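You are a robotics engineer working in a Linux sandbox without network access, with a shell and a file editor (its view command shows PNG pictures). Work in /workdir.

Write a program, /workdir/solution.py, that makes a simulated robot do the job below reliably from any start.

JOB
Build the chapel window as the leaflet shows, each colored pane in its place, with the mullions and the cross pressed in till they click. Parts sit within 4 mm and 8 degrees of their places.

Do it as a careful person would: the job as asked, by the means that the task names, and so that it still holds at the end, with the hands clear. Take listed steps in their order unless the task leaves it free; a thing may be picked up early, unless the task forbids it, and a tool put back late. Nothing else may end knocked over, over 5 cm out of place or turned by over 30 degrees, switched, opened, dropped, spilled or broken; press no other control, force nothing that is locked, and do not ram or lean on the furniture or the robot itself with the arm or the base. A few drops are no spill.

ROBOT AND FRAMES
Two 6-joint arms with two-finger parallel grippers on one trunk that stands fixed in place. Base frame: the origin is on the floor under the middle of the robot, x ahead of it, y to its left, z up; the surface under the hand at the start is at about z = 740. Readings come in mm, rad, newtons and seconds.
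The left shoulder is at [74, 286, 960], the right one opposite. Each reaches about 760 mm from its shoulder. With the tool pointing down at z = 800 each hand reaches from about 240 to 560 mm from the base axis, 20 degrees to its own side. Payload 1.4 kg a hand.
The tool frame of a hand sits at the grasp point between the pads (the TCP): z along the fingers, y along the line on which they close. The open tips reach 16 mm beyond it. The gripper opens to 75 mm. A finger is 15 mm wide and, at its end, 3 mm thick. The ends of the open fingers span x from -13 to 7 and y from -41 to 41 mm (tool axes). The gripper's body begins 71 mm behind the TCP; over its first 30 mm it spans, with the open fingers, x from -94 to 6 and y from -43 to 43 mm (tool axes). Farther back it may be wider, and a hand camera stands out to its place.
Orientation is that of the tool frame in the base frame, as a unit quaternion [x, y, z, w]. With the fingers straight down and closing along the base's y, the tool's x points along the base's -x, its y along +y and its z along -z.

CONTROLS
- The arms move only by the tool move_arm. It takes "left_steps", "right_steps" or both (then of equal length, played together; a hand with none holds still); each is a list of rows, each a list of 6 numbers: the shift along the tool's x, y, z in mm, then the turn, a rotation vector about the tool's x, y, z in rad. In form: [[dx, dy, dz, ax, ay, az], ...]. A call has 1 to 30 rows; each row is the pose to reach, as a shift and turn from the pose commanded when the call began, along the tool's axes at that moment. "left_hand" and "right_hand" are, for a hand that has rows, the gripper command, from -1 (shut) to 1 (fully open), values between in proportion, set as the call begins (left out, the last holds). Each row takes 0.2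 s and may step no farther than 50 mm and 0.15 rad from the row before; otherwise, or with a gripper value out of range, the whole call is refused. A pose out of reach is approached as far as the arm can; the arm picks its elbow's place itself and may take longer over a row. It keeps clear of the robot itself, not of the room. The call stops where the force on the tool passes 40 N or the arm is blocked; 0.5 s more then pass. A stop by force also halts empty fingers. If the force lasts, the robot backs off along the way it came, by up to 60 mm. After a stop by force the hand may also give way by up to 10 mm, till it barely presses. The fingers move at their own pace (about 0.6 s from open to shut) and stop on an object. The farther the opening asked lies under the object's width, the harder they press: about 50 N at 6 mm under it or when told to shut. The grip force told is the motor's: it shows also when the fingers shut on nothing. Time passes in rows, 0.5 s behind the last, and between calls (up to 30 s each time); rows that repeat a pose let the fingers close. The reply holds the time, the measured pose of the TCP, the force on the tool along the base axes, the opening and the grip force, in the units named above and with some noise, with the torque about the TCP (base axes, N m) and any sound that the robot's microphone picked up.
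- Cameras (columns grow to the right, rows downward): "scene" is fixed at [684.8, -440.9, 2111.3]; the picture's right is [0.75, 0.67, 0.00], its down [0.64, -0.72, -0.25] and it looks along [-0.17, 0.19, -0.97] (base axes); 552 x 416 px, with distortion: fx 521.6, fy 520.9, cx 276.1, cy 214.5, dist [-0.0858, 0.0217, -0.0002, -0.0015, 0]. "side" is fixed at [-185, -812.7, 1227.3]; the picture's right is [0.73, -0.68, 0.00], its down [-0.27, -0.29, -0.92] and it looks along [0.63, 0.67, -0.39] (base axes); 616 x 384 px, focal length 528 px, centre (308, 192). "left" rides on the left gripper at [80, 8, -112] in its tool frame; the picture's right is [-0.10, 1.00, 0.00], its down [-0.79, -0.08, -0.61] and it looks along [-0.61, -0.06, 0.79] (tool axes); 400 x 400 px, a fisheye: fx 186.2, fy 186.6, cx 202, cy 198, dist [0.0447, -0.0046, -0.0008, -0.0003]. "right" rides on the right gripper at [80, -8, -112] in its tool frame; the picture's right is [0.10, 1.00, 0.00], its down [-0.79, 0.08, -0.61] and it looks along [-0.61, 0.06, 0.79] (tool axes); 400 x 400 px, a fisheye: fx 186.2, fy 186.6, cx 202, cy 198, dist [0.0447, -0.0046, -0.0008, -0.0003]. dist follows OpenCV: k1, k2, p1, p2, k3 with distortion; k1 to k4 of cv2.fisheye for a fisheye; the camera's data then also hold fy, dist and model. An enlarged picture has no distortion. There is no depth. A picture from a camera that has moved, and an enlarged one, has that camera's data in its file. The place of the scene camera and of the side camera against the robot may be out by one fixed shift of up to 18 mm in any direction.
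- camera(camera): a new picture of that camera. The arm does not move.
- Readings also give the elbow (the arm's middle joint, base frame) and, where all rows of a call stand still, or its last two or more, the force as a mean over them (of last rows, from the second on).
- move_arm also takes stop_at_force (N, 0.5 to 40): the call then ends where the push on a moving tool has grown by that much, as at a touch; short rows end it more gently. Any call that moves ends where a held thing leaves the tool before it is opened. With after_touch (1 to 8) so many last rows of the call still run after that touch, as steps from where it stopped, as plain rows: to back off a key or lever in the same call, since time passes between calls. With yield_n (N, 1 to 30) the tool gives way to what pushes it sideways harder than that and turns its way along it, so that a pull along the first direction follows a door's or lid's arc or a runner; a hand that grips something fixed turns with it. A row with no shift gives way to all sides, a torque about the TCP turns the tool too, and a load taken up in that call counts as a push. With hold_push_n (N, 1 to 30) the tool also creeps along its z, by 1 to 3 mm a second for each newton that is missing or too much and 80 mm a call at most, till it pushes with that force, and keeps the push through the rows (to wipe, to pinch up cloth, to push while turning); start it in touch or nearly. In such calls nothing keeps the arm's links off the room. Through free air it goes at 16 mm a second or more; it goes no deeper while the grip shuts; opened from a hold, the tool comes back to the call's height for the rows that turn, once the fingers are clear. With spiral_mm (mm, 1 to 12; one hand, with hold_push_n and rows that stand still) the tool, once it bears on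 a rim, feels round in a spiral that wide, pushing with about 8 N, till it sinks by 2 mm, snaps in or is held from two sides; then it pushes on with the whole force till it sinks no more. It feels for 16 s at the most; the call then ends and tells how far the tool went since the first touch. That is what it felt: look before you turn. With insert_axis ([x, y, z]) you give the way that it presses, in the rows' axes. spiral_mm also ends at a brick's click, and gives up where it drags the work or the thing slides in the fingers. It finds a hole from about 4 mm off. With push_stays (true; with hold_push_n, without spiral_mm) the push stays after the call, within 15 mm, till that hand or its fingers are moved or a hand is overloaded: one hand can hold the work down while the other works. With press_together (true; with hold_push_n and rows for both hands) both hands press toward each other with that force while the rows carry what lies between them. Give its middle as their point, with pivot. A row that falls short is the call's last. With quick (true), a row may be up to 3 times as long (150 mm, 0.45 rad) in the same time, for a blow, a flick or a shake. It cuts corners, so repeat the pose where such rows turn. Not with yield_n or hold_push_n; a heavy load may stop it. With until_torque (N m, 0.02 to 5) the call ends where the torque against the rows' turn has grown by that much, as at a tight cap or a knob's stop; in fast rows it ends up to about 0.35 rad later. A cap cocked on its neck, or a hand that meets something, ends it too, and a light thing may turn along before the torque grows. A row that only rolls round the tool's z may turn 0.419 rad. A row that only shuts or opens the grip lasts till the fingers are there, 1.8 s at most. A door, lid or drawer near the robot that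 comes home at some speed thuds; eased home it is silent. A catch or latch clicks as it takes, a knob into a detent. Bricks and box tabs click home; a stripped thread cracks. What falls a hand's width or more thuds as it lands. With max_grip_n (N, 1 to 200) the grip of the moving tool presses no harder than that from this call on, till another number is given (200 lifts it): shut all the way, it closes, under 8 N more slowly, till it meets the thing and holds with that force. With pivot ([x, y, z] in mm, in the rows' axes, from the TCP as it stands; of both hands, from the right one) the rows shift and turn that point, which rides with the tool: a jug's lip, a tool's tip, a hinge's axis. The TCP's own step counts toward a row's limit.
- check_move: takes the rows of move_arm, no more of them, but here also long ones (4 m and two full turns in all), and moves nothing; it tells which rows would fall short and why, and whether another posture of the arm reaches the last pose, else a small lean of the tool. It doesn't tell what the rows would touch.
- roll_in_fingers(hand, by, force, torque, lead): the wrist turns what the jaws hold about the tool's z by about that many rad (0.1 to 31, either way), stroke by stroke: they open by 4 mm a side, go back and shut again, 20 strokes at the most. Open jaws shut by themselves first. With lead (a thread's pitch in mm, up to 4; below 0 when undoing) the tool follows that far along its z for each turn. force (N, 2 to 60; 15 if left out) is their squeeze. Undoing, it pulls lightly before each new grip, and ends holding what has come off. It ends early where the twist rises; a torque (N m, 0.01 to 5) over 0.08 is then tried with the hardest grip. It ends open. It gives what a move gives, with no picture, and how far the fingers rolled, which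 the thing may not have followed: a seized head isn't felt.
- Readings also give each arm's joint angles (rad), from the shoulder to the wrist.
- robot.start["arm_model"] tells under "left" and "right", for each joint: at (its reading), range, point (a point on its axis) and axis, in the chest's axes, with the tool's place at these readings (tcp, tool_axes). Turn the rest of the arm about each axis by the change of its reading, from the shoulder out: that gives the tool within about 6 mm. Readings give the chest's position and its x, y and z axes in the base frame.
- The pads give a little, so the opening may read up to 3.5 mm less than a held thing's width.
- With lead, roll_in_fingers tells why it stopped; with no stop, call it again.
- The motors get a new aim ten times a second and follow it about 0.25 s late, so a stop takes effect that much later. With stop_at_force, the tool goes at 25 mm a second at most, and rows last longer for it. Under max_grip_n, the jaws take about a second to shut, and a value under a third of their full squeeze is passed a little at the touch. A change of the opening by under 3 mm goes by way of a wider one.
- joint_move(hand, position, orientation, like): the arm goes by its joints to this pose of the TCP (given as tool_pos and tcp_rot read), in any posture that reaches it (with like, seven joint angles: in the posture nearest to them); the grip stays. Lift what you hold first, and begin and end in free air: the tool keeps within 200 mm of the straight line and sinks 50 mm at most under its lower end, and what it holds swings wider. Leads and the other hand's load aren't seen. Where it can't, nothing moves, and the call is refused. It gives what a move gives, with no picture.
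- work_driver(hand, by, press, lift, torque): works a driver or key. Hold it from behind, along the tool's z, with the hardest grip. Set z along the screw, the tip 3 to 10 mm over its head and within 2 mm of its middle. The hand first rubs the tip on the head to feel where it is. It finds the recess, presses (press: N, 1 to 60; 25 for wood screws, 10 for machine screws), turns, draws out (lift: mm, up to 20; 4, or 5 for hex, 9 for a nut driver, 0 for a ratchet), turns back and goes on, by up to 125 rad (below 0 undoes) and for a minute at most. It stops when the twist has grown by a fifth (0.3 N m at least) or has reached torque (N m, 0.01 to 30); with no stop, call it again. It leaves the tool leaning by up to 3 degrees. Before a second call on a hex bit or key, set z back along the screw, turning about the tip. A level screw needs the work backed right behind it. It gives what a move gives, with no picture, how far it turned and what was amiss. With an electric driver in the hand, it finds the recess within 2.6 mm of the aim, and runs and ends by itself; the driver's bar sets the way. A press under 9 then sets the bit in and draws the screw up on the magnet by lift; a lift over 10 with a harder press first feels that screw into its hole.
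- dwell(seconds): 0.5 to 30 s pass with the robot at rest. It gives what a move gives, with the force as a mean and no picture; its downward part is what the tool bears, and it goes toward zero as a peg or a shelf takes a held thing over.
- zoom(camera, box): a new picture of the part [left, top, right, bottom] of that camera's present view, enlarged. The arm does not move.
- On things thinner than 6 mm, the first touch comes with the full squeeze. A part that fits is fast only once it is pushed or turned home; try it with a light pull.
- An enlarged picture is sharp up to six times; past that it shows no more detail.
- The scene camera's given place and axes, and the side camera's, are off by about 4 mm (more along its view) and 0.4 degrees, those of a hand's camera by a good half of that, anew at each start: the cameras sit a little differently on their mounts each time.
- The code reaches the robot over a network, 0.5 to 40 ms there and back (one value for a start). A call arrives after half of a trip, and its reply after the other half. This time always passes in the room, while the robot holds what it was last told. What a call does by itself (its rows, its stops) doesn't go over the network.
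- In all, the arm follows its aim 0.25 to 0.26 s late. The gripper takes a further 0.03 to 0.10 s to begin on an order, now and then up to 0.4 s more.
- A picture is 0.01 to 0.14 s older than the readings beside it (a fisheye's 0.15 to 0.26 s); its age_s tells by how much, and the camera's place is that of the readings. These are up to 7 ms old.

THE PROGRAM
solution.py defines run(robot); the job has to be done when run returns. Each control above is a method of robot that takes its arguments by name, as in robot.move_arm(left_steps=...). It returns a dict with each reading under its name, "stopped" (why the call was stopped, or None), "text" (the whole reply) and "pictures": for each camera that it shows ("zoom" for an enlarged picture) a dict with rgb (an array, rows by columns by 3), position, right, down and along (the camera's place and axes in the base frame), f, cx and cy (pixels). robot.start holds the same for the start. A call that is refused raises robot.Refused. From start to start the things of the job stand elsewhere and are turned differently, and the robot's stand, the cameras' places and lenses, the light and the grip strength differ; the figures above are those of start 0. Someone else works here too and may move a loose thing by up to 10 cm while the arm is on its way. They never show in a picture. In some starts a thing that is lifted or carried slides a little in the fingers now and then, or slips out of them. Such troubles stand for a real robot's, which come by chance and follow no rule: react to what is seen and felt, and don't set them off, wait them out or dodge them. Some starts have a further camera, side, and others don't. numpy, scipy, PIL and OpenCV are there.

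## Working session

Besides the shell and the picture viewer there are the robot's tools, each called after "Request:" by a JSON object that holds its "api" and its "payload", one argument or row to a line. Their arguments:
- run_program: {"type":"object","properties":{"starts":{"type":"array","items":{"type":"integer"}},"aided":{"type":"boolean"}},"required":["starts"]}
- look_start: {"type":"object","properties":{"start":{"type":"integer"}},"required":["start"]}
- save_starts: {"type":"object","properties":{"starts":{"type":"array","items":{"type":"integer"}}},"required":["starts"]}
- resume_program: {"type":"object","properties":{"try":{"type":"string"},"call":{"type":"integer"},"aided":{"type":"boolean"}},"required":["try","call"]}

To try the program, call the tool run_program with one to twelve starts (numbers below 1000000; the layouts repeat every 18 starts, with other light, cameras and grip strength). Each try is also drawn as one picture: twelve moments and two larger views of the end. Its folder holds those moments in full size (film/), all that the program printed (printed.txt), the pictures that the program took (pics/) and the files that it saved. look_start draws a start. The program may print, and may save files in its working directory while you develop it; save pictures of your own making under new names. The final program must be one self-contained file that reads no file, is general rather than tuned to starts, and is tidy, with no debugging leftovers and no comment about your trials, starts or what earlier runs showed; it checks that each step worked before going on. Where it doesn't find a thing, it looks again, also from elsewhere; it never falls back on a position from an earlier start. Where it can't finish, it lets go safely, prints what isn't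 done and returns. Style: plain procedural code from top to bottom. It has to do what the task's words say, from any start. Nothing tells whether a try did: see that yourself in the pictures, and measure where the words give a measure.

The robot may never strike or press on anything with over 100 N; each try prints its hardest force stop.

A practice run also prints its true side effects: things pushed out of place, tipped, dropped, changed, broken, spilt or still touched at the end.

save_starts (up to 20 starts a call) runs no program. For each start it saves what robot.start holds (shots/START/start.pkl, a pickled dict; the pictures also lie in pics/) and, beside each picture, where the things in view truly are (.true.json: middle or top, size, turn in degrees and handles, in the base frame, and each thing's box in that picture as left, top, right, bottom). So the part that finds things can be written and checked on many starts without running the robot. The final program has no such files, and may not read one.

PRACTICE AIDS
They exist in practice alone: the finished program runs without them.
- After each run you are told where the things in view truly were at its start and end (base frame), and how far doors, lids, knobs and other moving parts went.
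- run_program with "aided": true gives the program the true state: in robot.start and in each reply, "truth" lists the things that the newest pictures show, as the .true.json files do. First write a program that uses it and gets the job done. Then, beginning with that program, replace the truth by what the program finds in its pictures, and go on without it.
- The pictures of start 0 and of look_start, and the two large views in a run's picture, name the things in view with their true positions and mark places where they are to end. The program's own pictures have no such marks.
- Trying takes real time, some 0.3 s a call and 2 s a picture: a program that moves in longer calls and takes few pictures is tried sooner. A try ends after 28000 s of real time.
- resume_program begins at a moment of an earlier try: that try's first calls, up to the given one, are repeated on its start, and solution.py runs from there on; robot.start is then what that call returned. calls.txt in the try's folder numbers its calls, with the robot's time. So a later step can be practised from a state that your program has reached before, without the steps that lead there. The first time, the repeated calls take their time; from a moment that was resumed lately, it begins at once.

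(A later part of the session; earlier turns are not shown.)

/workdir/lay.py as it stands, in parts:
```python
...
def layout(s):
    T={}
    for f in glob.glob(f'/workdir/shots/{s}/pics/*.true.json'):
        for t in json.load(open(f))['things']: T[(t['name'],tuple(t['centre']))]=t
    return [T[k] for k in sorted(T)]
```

View /workdir/v/a.png

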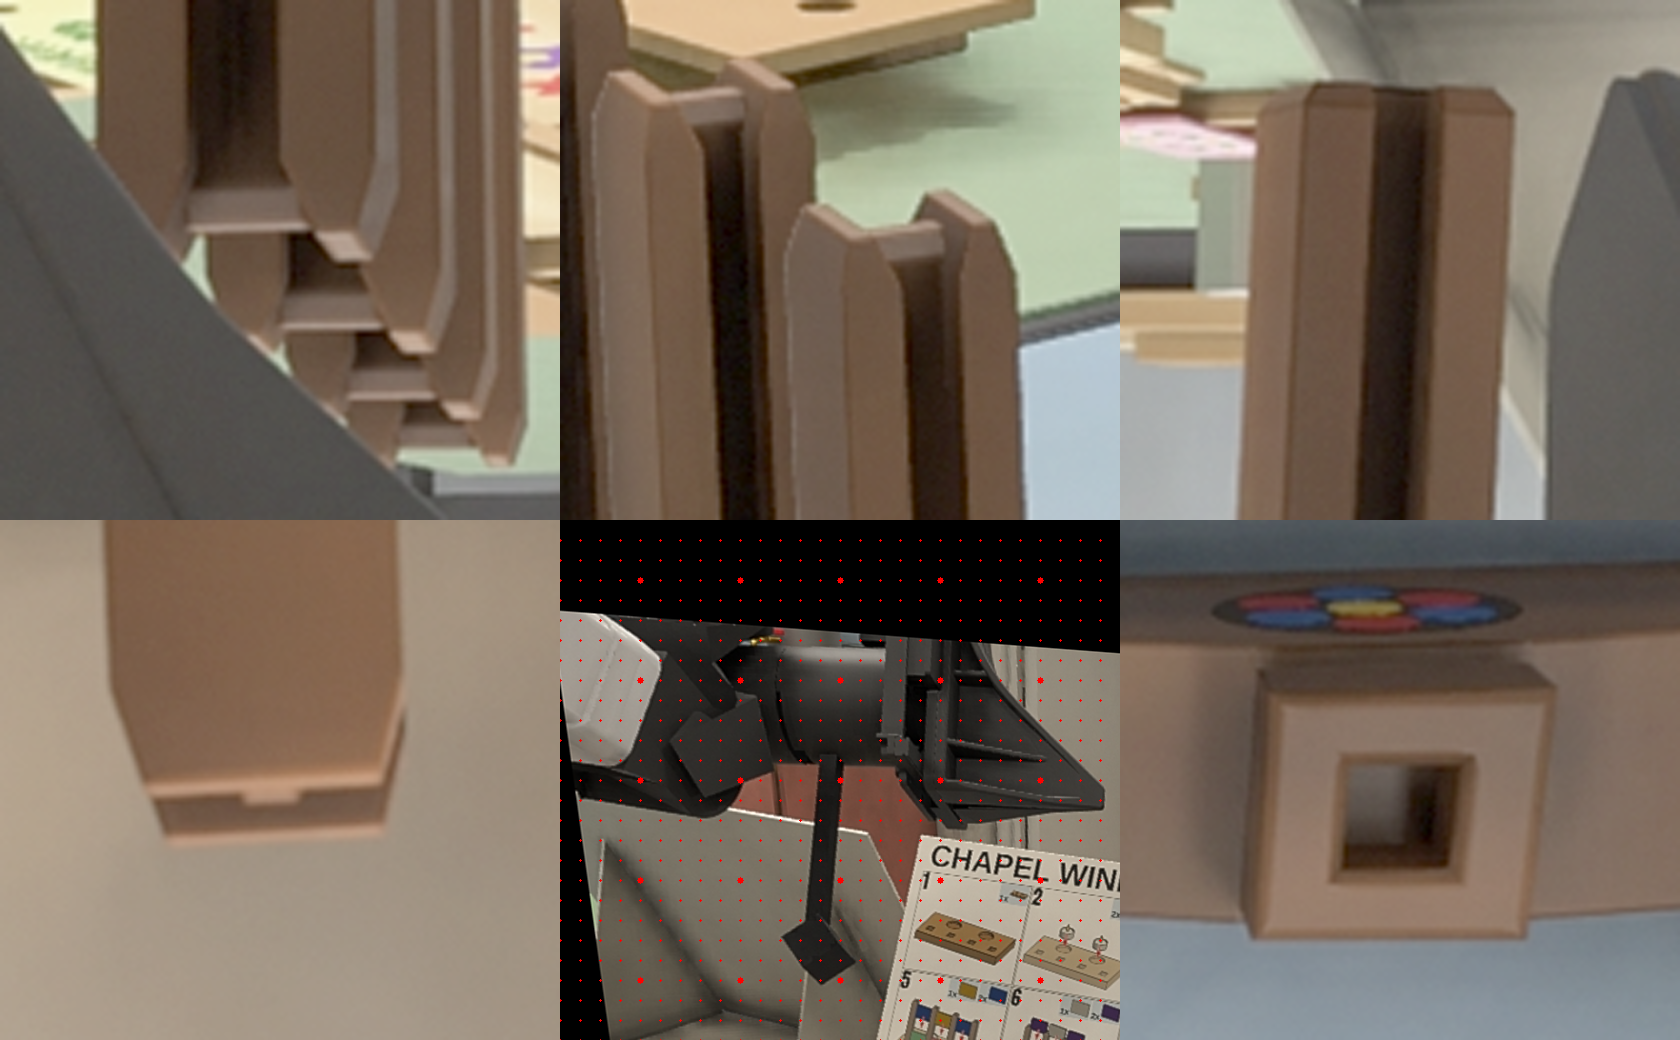

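```bash
cd /workdir && ls && cat kin.py && cat dev.py
```

```text
__pycache__
a1.py
c0.py
dev.py
k0.py
kin.py
lay.py
mont.py
pics
plot.py
reach.py
rect.py
runs
shots
solution.py
start0
summ.py
v
import numpy as np
from scipy.spatial.transform import Rotation as Ro
SIDE={'left':1.0,'right':-1.0}
LO=np.array([-2.583,-1.536,0.035,-1.536,0.035,-2.059]);HI=np.array([3.019,2.059,3.054,1.536,3.107,2.059])
def rot(v): return Ro.from_rotvec(v).as_matrix()
def pose(R=np.eye(3),p=(0,0,0)):
    T=np.eye(4);T[:3,:3]=R;T[:3,3]=p;return T
def inv(T): return pose(T[:3,:3].T,-T[:3,:3].T@T[:3,3])
def Rz(a): c,s=np.cos(a),np.sin(a);return np.array([[c,-s,0],[s,c,0],[0,0,1.]])
def Ry(a): c,s=np.cos(a),np.sin(a);return np.array([[c,0,s],[0,1.,0],[-s,0,c]])
def Rx(a): c,s=np.cos(a),np.sin(a);return np.array([[1.,0,0],[0,c,-s],[0,s,c]])
def chain(h,q):
    s=SIDE[h]
    R=Rz(-s*q[0]);p=np.array([60,300*s,960.]);P=[p];A=[np.array([0,0,-s])]
    p=p+R@[20,0,0];P.append(p);A.append(R[:,1]);R=R@Ry(q[1])
    p=p+R@[0,0,264];P.append(p);A.append(R[:,1]);R=R@Ry(q[2]-np.pi/2)
    p=p+R@[245,0,60];P.append(p);A.append(R[:,1]);R=R@Ry(q[3]-np.pi/2)
    p=p+R@[0,0,-74];P.append(p);A.append(s*R[:,0]);R=R@Rx(s*(q[4]-np.pi/2))
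    P.append(p);A.append(s*R[:,2]);R=R@Rz(s*q[5])
    return pose(R@np.diag([-1.,1,-1]),p+R@[-44,0,-166.3]),np.array(P),np.array(A)
def fk(h,q): return chain(h,q)[0]
def jac(h,q):
    T,P,A=chain(h,q)
    return np.vstack([np.cross(A,T[:3,3]-P).T,A.T])
def ik(h,T):
    s=SIDE[h];R=T[:3,:3]
    w=T[:3,3]+R@[-44,0,-166.3]-[60,300*s,960.]
    a=np.arctan2(w[1],w[0]);R1=Rz(a).T@R;z=R1[:,2]
    pitch=np.arctan2(-z[2],z[0])
    x=np.hypot(w[0],w[1])-20-74*np.cos(pitch);y=w[2]+74*np.sin(pitch)
    L=np.hypot(245,60);d=np.hypot(x,y)
    c=(d*d-264**2-L*L)/(2*264*L)
    if abs(c)>1: return None
    e=np.arccos(c)
    q2=np.arctan2(x,y)-np.arctan2(L*np.sin(e),264+L*c)
    q3=e+np.arctan2(60,245)
    q4=pitch-q2-q3+np.pi/2
    M=Ry(pitch-np.pi/2).T@R1@np.diag([-1.,1,-1])
    b=np.arctan2(-M[1,2],M[2,2]);g=np.arctan2(-M[0,1],M[0,0])
    return np.array([-s*a,q2,q3,q4,np.pi/2+s*b,s*g])
def read(r,h): return pose(Ro.from_quat(r[h+'_tcp_rot']).as_matrix(),r[h+'_tool_pos'])
def joints(r,h): return np.delete(np.array(r[h+'_joint angles']),2)
def rel(A,B):
    D=inv(A)@B
    return np.r_[D[:3,3],Ro.from_matrix(D[:3,:3]).as_rotvec()]
if __name__=='__main__':
    import pickle
    np.set_printoptions(precision=4,suppress=True,linewidth=200)
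    for s in (0,1,5,11):
        d=pickle.load(open(f'shots/{s}/start.pkl','rb'))
        for h in SIDE:
            q=np.delete(d['arm_model'][h]['at'],2);T=read(d,h)
            print(rel(fk(h,q),T),ik(h,T)-q)
    q=np.array([.3,.8,1.2,.4,1.1,-1.3]);print(ik('left',fk('left',q))-q,ik('right',fk('right',q))-q)
def measured(r,h):
    q=joints(r,h);T=read(r,h)
    e=rel(fk(h,q),T);R=T[:3,:3];e=np.r_[R@e[:3],R@e[3:]]
    w=np.r_[[1/0.1]*3,[1/0.001]*3]
    A=np.vstack([jac(h,q)*w[:,None],np.eye(6)/0.0008])
    return q+np.linalg.lstsq(A,np.r_[e*w,np.zeros(6)],rcond=None)[0]
import pickle,time,cv2
from kin import *
np.set_printoptions(precision=3,suppress=True,linewidth=200)
DEAD=np.array([0.010,0.032,0.019,0.025,0.017,0.016]);BIAS=np.array([0,-0.004,-0.004,0,0,0])
S={'log':[],'pics':[]}
DOWN=np.diag([-1.,1,-1])
def init(robot):
    S['robot']=robot;S['r']=robot.start
    S['cmd']={h:read(robot.start,h) for h in SIDE}
def Q(h): return measured(S['r'],h)
def note(r,tag=None):
    if 'left_tool_pos' in r: S['r']=r
    S['log'].append((tag,{h:S['cmd'][h].copy() for h in SIDE},{k:v for k,v in r.items() if k not in('text','truth','pictures')}))
def send(h,qs,hold=0,**k):
    C=S['cmd'][h];prev=ik(h,C);rows=[]
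    for q in qs:
        n=1
        while True:
            P=[fk(h,prev+(q-prev)*f) for f in np.linspace(0,1,n+1)]
            D=np.array([rel(a,b) for a,b in zip(P,P[1:])])
            if np.linalg.norm(D[:,:3],axis=1).max()<35 and np.linalg.norm(D[:,3:],axis=1).max()<0.13: break
            n+=1
        rows+=P[1:];prev=q
    rows+=[rows[-1]]*hold
    for i in range(0,len(rows),20):
        ch=rows[i:i+20]
        kk=dict(k)
        if 'grip' in kk: kk[h+'_hand']=kk.pop('grip')
        r=S['robot'].move_arm(**{h+'_steps':[rel(S['cmd'][h],N).tolist() for N in ch]},**kk)
        S['cmd'][h]=ch[-1];note(r)
        if r['stopped']: print('STOP',r['stopped']);break
    return r
def goto(h,T,n=2,line=True,**k):
    q0=Q(h);T0=fk(h,q0);g=ik(h,T);assert g is not None and (g>LO).all() and (g<HI).all(),g
    if line:
        d=rel(T0,T);m=int(np.linalg.norm(d[:3])/25)+1
        qs=[ik(h,T0@pose(rot(d[3:]*f),d[:3]*f)) for f in np.linspace(0,1,m+1)[1:]]
    else: qs=[g]
    P=[q0]+qs
    send(h,[b+BIAS+DEAD*np.clip((b-a)/0.004,-1,1) for a,b in zip(P,P[1:])],hold=1,**k)
    for i in range(n):
        e=g-Q(h)
        send(h,[g+BIAS+DEAD*np.clip(e/0.004,-1,1)])
    return rel(T,fk(h,Q(h)))
def grip(h,v,**k):
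    r=S['robot'].move_arm(**{h+'_steps':[[0]*6]*3,h+'_hand':v},**k);note(r);return r
def tool(p,yaw=0,tilt=0,lean=0):
    return pose(Rz(np.radians(yaw))@Ry(-np.radians(tilt))@Rx(np.radians(lean))@DOWN,p)
def keep(p,name,cam):
    S['pics'].append(dict(p,name=name,cam=cam,r={k:v for k,v in S['r'].items() if k not in('text','truth','pictures')},cmd=dict(S['cmd'])))
    cv2.imwrite('z_%02d_%s.png'%(len(S['pics'])-1,name),p['rgb'][:,:,::-1]);return p
def snap(cam,name='x'):
    r=S['robot'].camera(camera=cam);note(r)
    p=keep(r['pictures'][cam],name,cam);S['pics'][-1]['truth']=r.get('truth');return p
def zoom(cam,box,name='x'):
    r=S['robot'].zoom(camera=cam,box=[float(b) for b in box]);return keep(r['pictures']['zoom'],name,cam)
def campose(p): return pose(np.array([p['right'],p['down'],p['along']]).T,p['position'])
def project(p,X):
    d=np.array(p.get('dist',np.zeros(5)));m=p.get('model')
    x=X[:,0]/X[:,2];y=X[:,1]/X[:,2]
    if m=='fisheye':
        r=np.hypot(X[:,0],X[:,1])+1e-9;t=np.arctan2(r,X[:,2]);t2=t*t
        s=t*(1+t2*(d[0]+t2*(d[1]+t2*(d[2]+t2*d[3]))))/r;x=X[:,0]*s;y=X[:,1]*s
    elif m=='radial':
        r2=x*x+y*y;s=1+r2*(d[0]+r2*(d[1]+r2*d[4]))
        x,y=x*s+2*d[2]*x*y+d[3]*(r2+2*x*x),y*s+d[2]*(r2+2*y*y)+2*d[3]*x*y
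    return np.c_[p['f']*x+p['cx'],p.get('fy',p['f'])*y+p['cy']]
def app(T,X): return np.asarray(X,float)@T[:3,:3].T+T[:3,3]
def zoom_at(cam,X,half,name='x'):
    p=S['robot'].start['pictures'][cam]
    if cam in SIDE: C=read(S['r'],cam)@inv(read(S['robot'].start,cam))@campose(p)
    else: C=campose(p)
    u=project(p,app(inv(C),[X]))[0];H,W=p['rgb'].shape[:2]
    return zoom(cam,[max(0,u[0]-half),max(0,u[1]-half),min(W,u[0]+half),min(H,u[1]+half)],name)
def done():
    pickle.dump({'log':S['log'],'pics':S['pics']},open('log.pkl','wb'))
```

```bash
cd /workdir && cat lay.py rect.py mont.py && cat solution.py && ls runs && ls v | head -80 && ls shots/0 shots/0/pics
```

```text
import json,glob,numpy as np
def layout(s):
    T={}
    for f in glob.glob(f'/workdir/shots/{s}/pics/*.true.json'):
        for t in json.load(open(f))['things']: T[(t['name'],tuple(t['centre']))]=t
    return [T[k] for k in sorted(T)]
from dev import *
from lay import layout
from mont import mont
import glob
def pics(s): return {p['name']:p for p in pickle.load(open(glob.glob(f'/workdir/runs/00[89]_start{s}/log.pkl')[0],'rb'))['pics']}
def rect(p,T,w,h,k,grid=10):
    xs=np.arange(-w*k,w*k)/k;ys=-np.arange(-h*k,h*k)/k
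    X,Y=np.meshgrid(xs,ys);P=app(inv(campose(p))@T,np.c_[X.ravel(),Y.ravel(),0*X.ravel()])
    u=project(p,P).astype(np.float32).reshape(*X.shape,2)
    im=cv2.remap(p['rgb'][:,:,::-1].copy(),u[...,0],u[...,1],cv2.INTER_CUBIC)
    if grid:
        for x in range(-w//grid*grid,w,grid):
            for y in range(-h//grid*grid,h,grid):
                cv2.circle(im,(int((x+w)*k),int((h-y)*k)),3 if x%50==0 and y%50==0 else 1,(0,0,255),-1)
    return im
if __name__=='__main__':
    s=17;P=pics(s);L=layout(s);g=lambda n:[t for t in L if n in t['name']]
    T=lambda t,z,d=(0,0,0):pose(Rz(np.radians(t['yaw'])),[*t['centre'][:2],z])@pose(p=d)
    ims=[rect(P['plinth'],T(g('plinth')[0],764),150,110,3),rect(P['panes'],T(g('white')[0],762),150,130,3),rect(P['mull'],T(g('mull')[0],764,(-28,0,0)),150,80,3),rect(P['gable'],T(g('gable')[0],810),150,80,3)]
    mont(ims,'v/a.png',2)
import sys,cv2,numpy as np
def mont(files,out,cols=3,w=None):
    ims=[cv2.imread(f) if isinstance(f,str) else f for f in files]
    if w: ims=[cv2.resize(i,(w,int(i.shape[0]*w/i.shape[1])),interpolation=cv2.INTER_CUBIC if w>i.shape[1] else cv2.INTER_AREA) for i in ims]
    H=max(i.shape[0] for i in ims);W=max(i.shape[1] for i in ims)
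    rows=(len(ims)+cols-1)//cols
    M=np.zeros((rows*H,cols*W,3),np.uint8)
    for k,i in enumerate(ims):
        M[k//cols*H:k//cols*H+i.shape[0],k%cols*W:k%cols*W+i.shape[1]]=i
    cv2.imwrite(out,M)
if __name__=='__main__':
    mont(sys.argv[4:],sys.argv[1],int(sys.argv[2]),int(sys.argv[3]) or None)
import sys
sys.path.insert(0,'/workdir')
from dev import *
def run(robot):
    init(robot)
    try:
        h='left';g='right'
        goto(g,tool([330,-350,960],0),line=False)
        goto(h,tool([430,187,900],-60,20),line=False)
        snap(h,'L_cross')
        goto(h,tool([440,170,850],-60,35))
        snap(h,'L_cross');zoom_at(h,[430,187,785],50,'L_crossz')
        goto(h,tool([430,187,900],0,20))
        goto(h,tool([440,195,850],30,35))
        snap(h,'L_cross');zoom_at(h,[430,187,785],50,'L_crossz')
        goto(h,tool([430,187,850],30,15),grip=0)
        goto(h,tool([430,187,800],30,15),n=3)
        snap(h,'L_crossat')
        print(grip(h,-1)['left_opening'])
        goto(h,tool([430,187,880],30,15))
        goto(h,tool([400,60,960],-20,15))
        snap(h,'L_held');zoom_at(h,[400,60,940],45,'L_heldz')
        zoom_at('side',[400,60,950],32,'S_cross')
        goto(g,tool([505,110,935],50,60),line=False)
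        snap(g,'R_mull');zoom_at(g,[541,143,890],36,'R_mullz')
        zoom_at('scene',[480,80,960],90,'C_grip')
        goto(g,tool([450,0,980],40,40),line=False)
        goto(g,tool([287,-115,900],-11,0),line=False,grip=0.6)
        snap(g,'R_gable');zoom_at(g,[287,-115,800],50,'R_gablez')
        goto(g,tool([287,-115,900],79,0),line=False)
        snap(g,'R_gable')
        goto(g,tool([287,-115,785],79,0),n=3)
        print(grip(g,-1)['right_opening'])
        goto(g,tool([287,-115,960],79,0))
        snap(g,'R_gableheld')
        goto(g,tool([300,-450,1000],20,0),line=False)
        zoom_at('side',[300,-450,1060],200,'S_g')
        goto(g,tool([250,-550,1020],-50,5),line=False)
        zoom_at('side',[250,-550,1060],170,'S_g')
        goto(g,tool([200,-680,1180],-110,95),line=False)
        snap('side','S_g')
        zoom_at('side',[200,-680,1180],170,'S_g')
        zoom_at('side',[190,-700,1220],80,'S_g')
    finally: done()
002_start0
003_start0
004_start1
005_start2
006_start0
007_start0
008_start0
008_start1
008_start2
008_start3
008_start4
008_start5
009_start10
009_start11
009_start12
009_start13
009_start14
009_start15
009_start16
009_start17
009_start6
009_start7
009_start8
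009_start9
010_start0
a.png
b.png
sc0.png
sc1.png
sc2.png
side0.png
t.png
shots/0:
pics
start.pkl

shots/0/pics:
000_left.json
000_left.png
000_left.true.json
000_right.json
000_right.png
000_right.true.json
000_scene.json
000_scene.png
000_scene.true.json
000_side.json
000_side.png
000_side.true.json
```

View /workdir/start0/pics/000_scene.png

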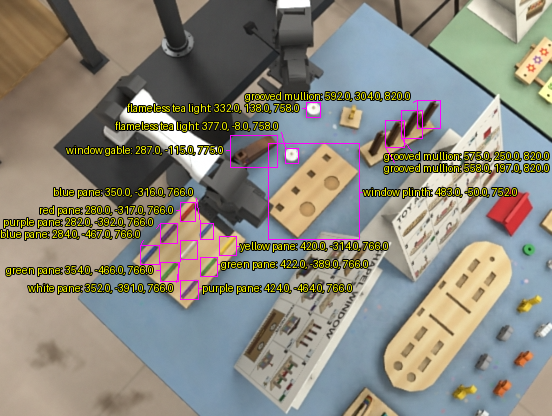

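```bash
cd /workdir && python3 -c "
from lay import layout
import numpy as np
for s in range(18):
    L=layout(s)
    g=lambda n:[t for t in L if n in t['name']]
    f=lambda t:'(%d,%d,%d|%d)'%(*t['centre'],t['yaw'])
    print(s,'PL',f(g('plinth')[0]),'GA',f(g('gable')[0]),'W',f(g('white')[0]),'M',[f(t) for t in g('mull')][::2],'L',[f(t) for t in g('light')])
print(layout(0)[0])
for t in layout(0): print(t['name'],t['centre'],t.get('size'),t['yaw'])
"; ls runs/010_start0 runs/007_start0; python3 -c "
import pickle
d=pickle.load(open('/workdir/shots/0/start.pkl','rb'))
print(d['text'][:3000]); print(d.keys())"
```

```text
0 PL (483,-50,752|-91) GA (287,-115,775|79) W (352,-391,766|-89) M ['(558,197,820|-107)', '(592,304,820|-107)'] L ['(332,138,758|-82)', '(377,-8,758|123)']
1 PL (486,-16,752|54) GA (309,-8,775|83) W (435,-324,766|-96) M ['(539,341,820|-67)', '(584,238,820|-67)'] L ['(381,280,758|28)', '(393,401,758|-97)']
2 PL (467,19,752|-95) GA (614,-1,775|80) W (460,-271,766|-87) M ['(591,352,820|-82)', '(607,241,820|-82)'] L ['(326,401,758|-99)', '(444,393,758|16)']
3 PL (521,147,752|-91) GA (375,142,775|76) W (490,-187,766|-80) M ['(608,400,820|-93)', '(615,512,820|-93)'] L ['(461,605,758|-124)', '(509,505,758|-60)']
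4 PL (478,-26,752|-91) GA (266,-7,775|87) W (372,-298,766|-97) M ['(538,365,820|-86)', '(546,253,820|-86)'] L ['(441,302,758|136)', '(455,159,758|121)']
5 PL (445,31,752|135) GA (252,-160,775|-94) W (489,-268,766|-89) M ['(474,427,820|-72)', '(509,321,820|-72)'] L ['(272,246,758|-106)', '(397,207,758|154)']
6 PL (548,161,752|-91) GA (413,153,775|-107) W (520,-212,766|-88) M ['(588,391,820|-97)', '(603,502,820|-97)'] L ['(388,329,758|70)', '(678,419,758|106)']
7 PL (388,-7,752|-95) GA (220,3,775|103) W (390,-357,766|-111) M ['(459,282,820|-91)', '(460,394,820|-91)'] L ['(281,317,758|64)', '(548,62,758|148)']
8 PL (437,101,752|75) GA (261,151,775|90) W (436,-202,766|-86) M ['(462,371,820|-91)', '(465,483,820|-91)'] L ['(283,498,758|-131)', '(285,-19,758|43)']
9 PL (463,4,752|96) GA (274,-36,775|-91) W (292,-297,766|-92) M ['(451,372,820|-87)', '(456,260,820|-87)'] L ['(341,385,758|-79)', '(538,305,758|66)']
10 PL (501,122,752|-24) GA (308,21,775|-78) W (511,-182,766|-86) M ['(531,468,820|-84)', '(542,356,820|-84)'] L ['(391,382,758|-161)', '(658,465,758|74)']
11 PL (403,-83,752|95) GA (272,-69,775|101) W (432,-410,766|-66) M ['(531,201,820|-69)', '(571,97,820|-69)'] L ['(333,219,758|-120)', '(504,356,758|-174)']
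12 PL (497,96,752|-93) GA (386,25,775|-95) W (431,-252,766|-77) M ['(563,396,820|-89)', '(564,340,820|-89)'] L ['(269,125,758|-177)', '(452,547,758|-36)']
13 PL (445,-85,752|-97) GA (263,-104,775|51) W (366,-417,766|-115) M ['(423,277,820|-79)', '(444,167,820|-79)'] L ['(306,355,758|176)', '(534,132,758|175)']
14 PL (463,-16,752|99) GA (279,-129,775|78) W (454,-357,766|-77) M ['(487,348,820|-88)', '(490,236,820|-88)'] L ['(300,85,758|170)', '(567,275,758|22)']
15 PL (468,40,752|1) GA (278,-88,775|82) W (376,-339,766|-89) M ['(556,225,820|-108)', '(591,331,820|-108)'] L ['(386,164,758|-77)', '(451,304,758|-77)']
16 PL (491,28,752|-88) GA (338,2,775|-61) W (446,-288,766|-96) M ['(534,292,820|-93)', '(540,404,820|-93)'] L ['(344,357,758|-39)', '(372,170,758|-169)']
17 PL (473,-41,752|-86) GA (290,26,775|-112) W (399,-333,766|-71) M ['(569,270,820|-107)', '(602,377,820|-107)'] L ['(278,327,758|-13)', '(470,210,758|51)']
{'name': 'blue pane', 'centre': [284.0, -467.0, 766.0], 'size': [56.0, 5.0, 40.0], 'yaw': -89.0, 'tilt': 0, 'foot_top_z': [746.0, 786.0], 'box': [4, 161, 19, 171]}
blue pane [284.0, -467.0, 766.0] [56.0, 5.0, 40.0] -89.0
blue pane [350.0, -316.0, 766.0] [56.0, 5.0, 40.0] -89.0
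flameless tea light [332.0, 138.0, 758.0] [38.0, 38.0, 36.0] -82.0
flameless tea light [377.0, -8.0, 758.0] [38.0, 38.0, 36.0] 123.0
green pane [354.0, -466.0, 766.0] [56.0, 5.0, 40.0] -89.0
green pane [422.0, -389.0, 766.0] [56.0, 5.0, 40.0] -89.0
grooved mullion [558.0, 197.0, 820.0] [16.0, 18.0, 149.0] -107.0
grooved mullion [575.0, 250.0, 820.0] [16.0, 18.0, 149.0] -107.0
grooved mullion [592.0, 304.0, 820.0] [16.0, 18.0, 149.0] -107.0
purple pane [282.0, -392.0, 766.0] [56.0, 5.0, 40.0] -89.0
purple pane [424.0, -464.0, 766.0] [56.0, 5.0, 40.0] -89.0
red pane [280.0, -317.0, 766.0] [56.0, 5.0, 40.0] -89.0
white pane [352.0, -391.0, 766.0] [56.0, 5.0, 40.0] -89.0
window gable [287.0, -115.0, 775.0] [220.0, 31.0, 70.0] 79.0
window plinth [483.0, -50.0, 752.0] [250.0, 125.0, 24.0] -91.0
yellow pane [420.0, -314.0, 766.0] [56.0, 5.0, 40.0] -89.0
runs/007_start0:
calls.txt
film
film.png
log.pkl
pics
printed.txt
solution.py
z_00_L_over.png
z_01_L_pre.png
z_02_L_prez.png
z_03_side.png
z_04_scene.png
z_05_L_at.png
z_06_L_grip.png
z_07_L_lift.png
z_08_L_plinth.png
z_09_L_plinthz.png
z_10_side.png
z_11_bottom.png
z_12_top.png
z_13_grip.png
z_14_grip.png
z_15_R.png
z_16_Rbottom.png
z_17_Rtop.png

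runs/010_start0:
calls.txt
film
film.png
log.pkl
pics
printed.txt
solution.py
z_00_L_cross.png
z_01_L_cross.png
z_02_L_crossz.png
z_03_L_cross.png
z_04_L_crossz.png
z_05_L_crossat.png
z_06_L_held.png
z_07_L_heldz.png
z_08_S_cross.png
z_09_R_mull.png
z_10_R_mullz.png
z_11_C_grip.png
z_12_R_gable.png
z_13_R_gablez.png
z_14_R_gable.png
z_15_R_gableheld.png
z_16_S_g.png
z_17_S_g.png
z_18_S_g.png
z_19_S_g.png
z_20_S_g.png
t: 0.0
left_tool_pos: [270.8, 53.3, 960.5]
left_tcp_rot: [0.006, 1.0, 0.002, 0.012]
left_ft_force: [-0.6, 0.9, 0.1]
left_ft_torque: [-0.01, -0.02, -0.04]
left_opening: 75.0
left_grasp_force: 0.0
left_joint angles: [0.78, 0.304, 0.0, 1.546, 1.276, 1.59, 0.766]
left_elbow: [129.5, 227.7, 1212.5]
right_tool_pos: [358.9, -256.6, 960.3]
right_tcp_rot: [-0.006, 1.0, 0.011, 0.005]
right_ft_force: [0.3, 1.0, -0.3]
right_ft_torque: [0.02, -0.01, -0.02]
right_opening: 75.1
right_grasp_force: 0.1
right_joint angles: [0.117, 0.271, 0.0, 1.593, 1.264, 1.55, 0.105]
right_elbow: [148.1, -288.5, 1211.5]
chest position: [0.1, 0.2, 959.8]
chest axes: [[1.0, 0.0, 0.0], [0.0, 1.0, 0.0], [0.0, 0.0, 1.0]]
dict_keys(['stopped', 'text', 't', 'left_tool_pos', 'left_tcp_rot', 'left_ft_force', 'left_ft_torque', 'left_opening', 'left_grasp_force', 'left_joint angles', 'left_elbow', 'right_tool_pos', 'right_tcp_rot', 'right_ft_force', 'right_ft_torque', 'right_opening', 'right_grasp_force', 'right_joint angles', 'right_elbow', 'chest position', 'chest axes', 'pictures', 'arm_model'])
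```

```bash
cd /workdir && python3 mont.py v/a.png 4 400 runs/007_start0/z_00_L_over.png runs/007_start0/z_01_L_pre.png runs/007_start0/z_02_L_prez.png runs/007_start0/z_05_L_at.png runs/007_start0/z_06_L_grip.png runs/007_start0/z_07_L_lift.png runs/007_start0/z_08_L_plinth.png runs/007_start0/z_09_L_plinthz.png runs/010_start0/z_02_L_crossz.png runs/010_start0/z_04_L_crossz.png runs/010_start0/z_10_R_mullz.png runs/010_start0/z_14_R_gable.png
```

```text
(no output)
```

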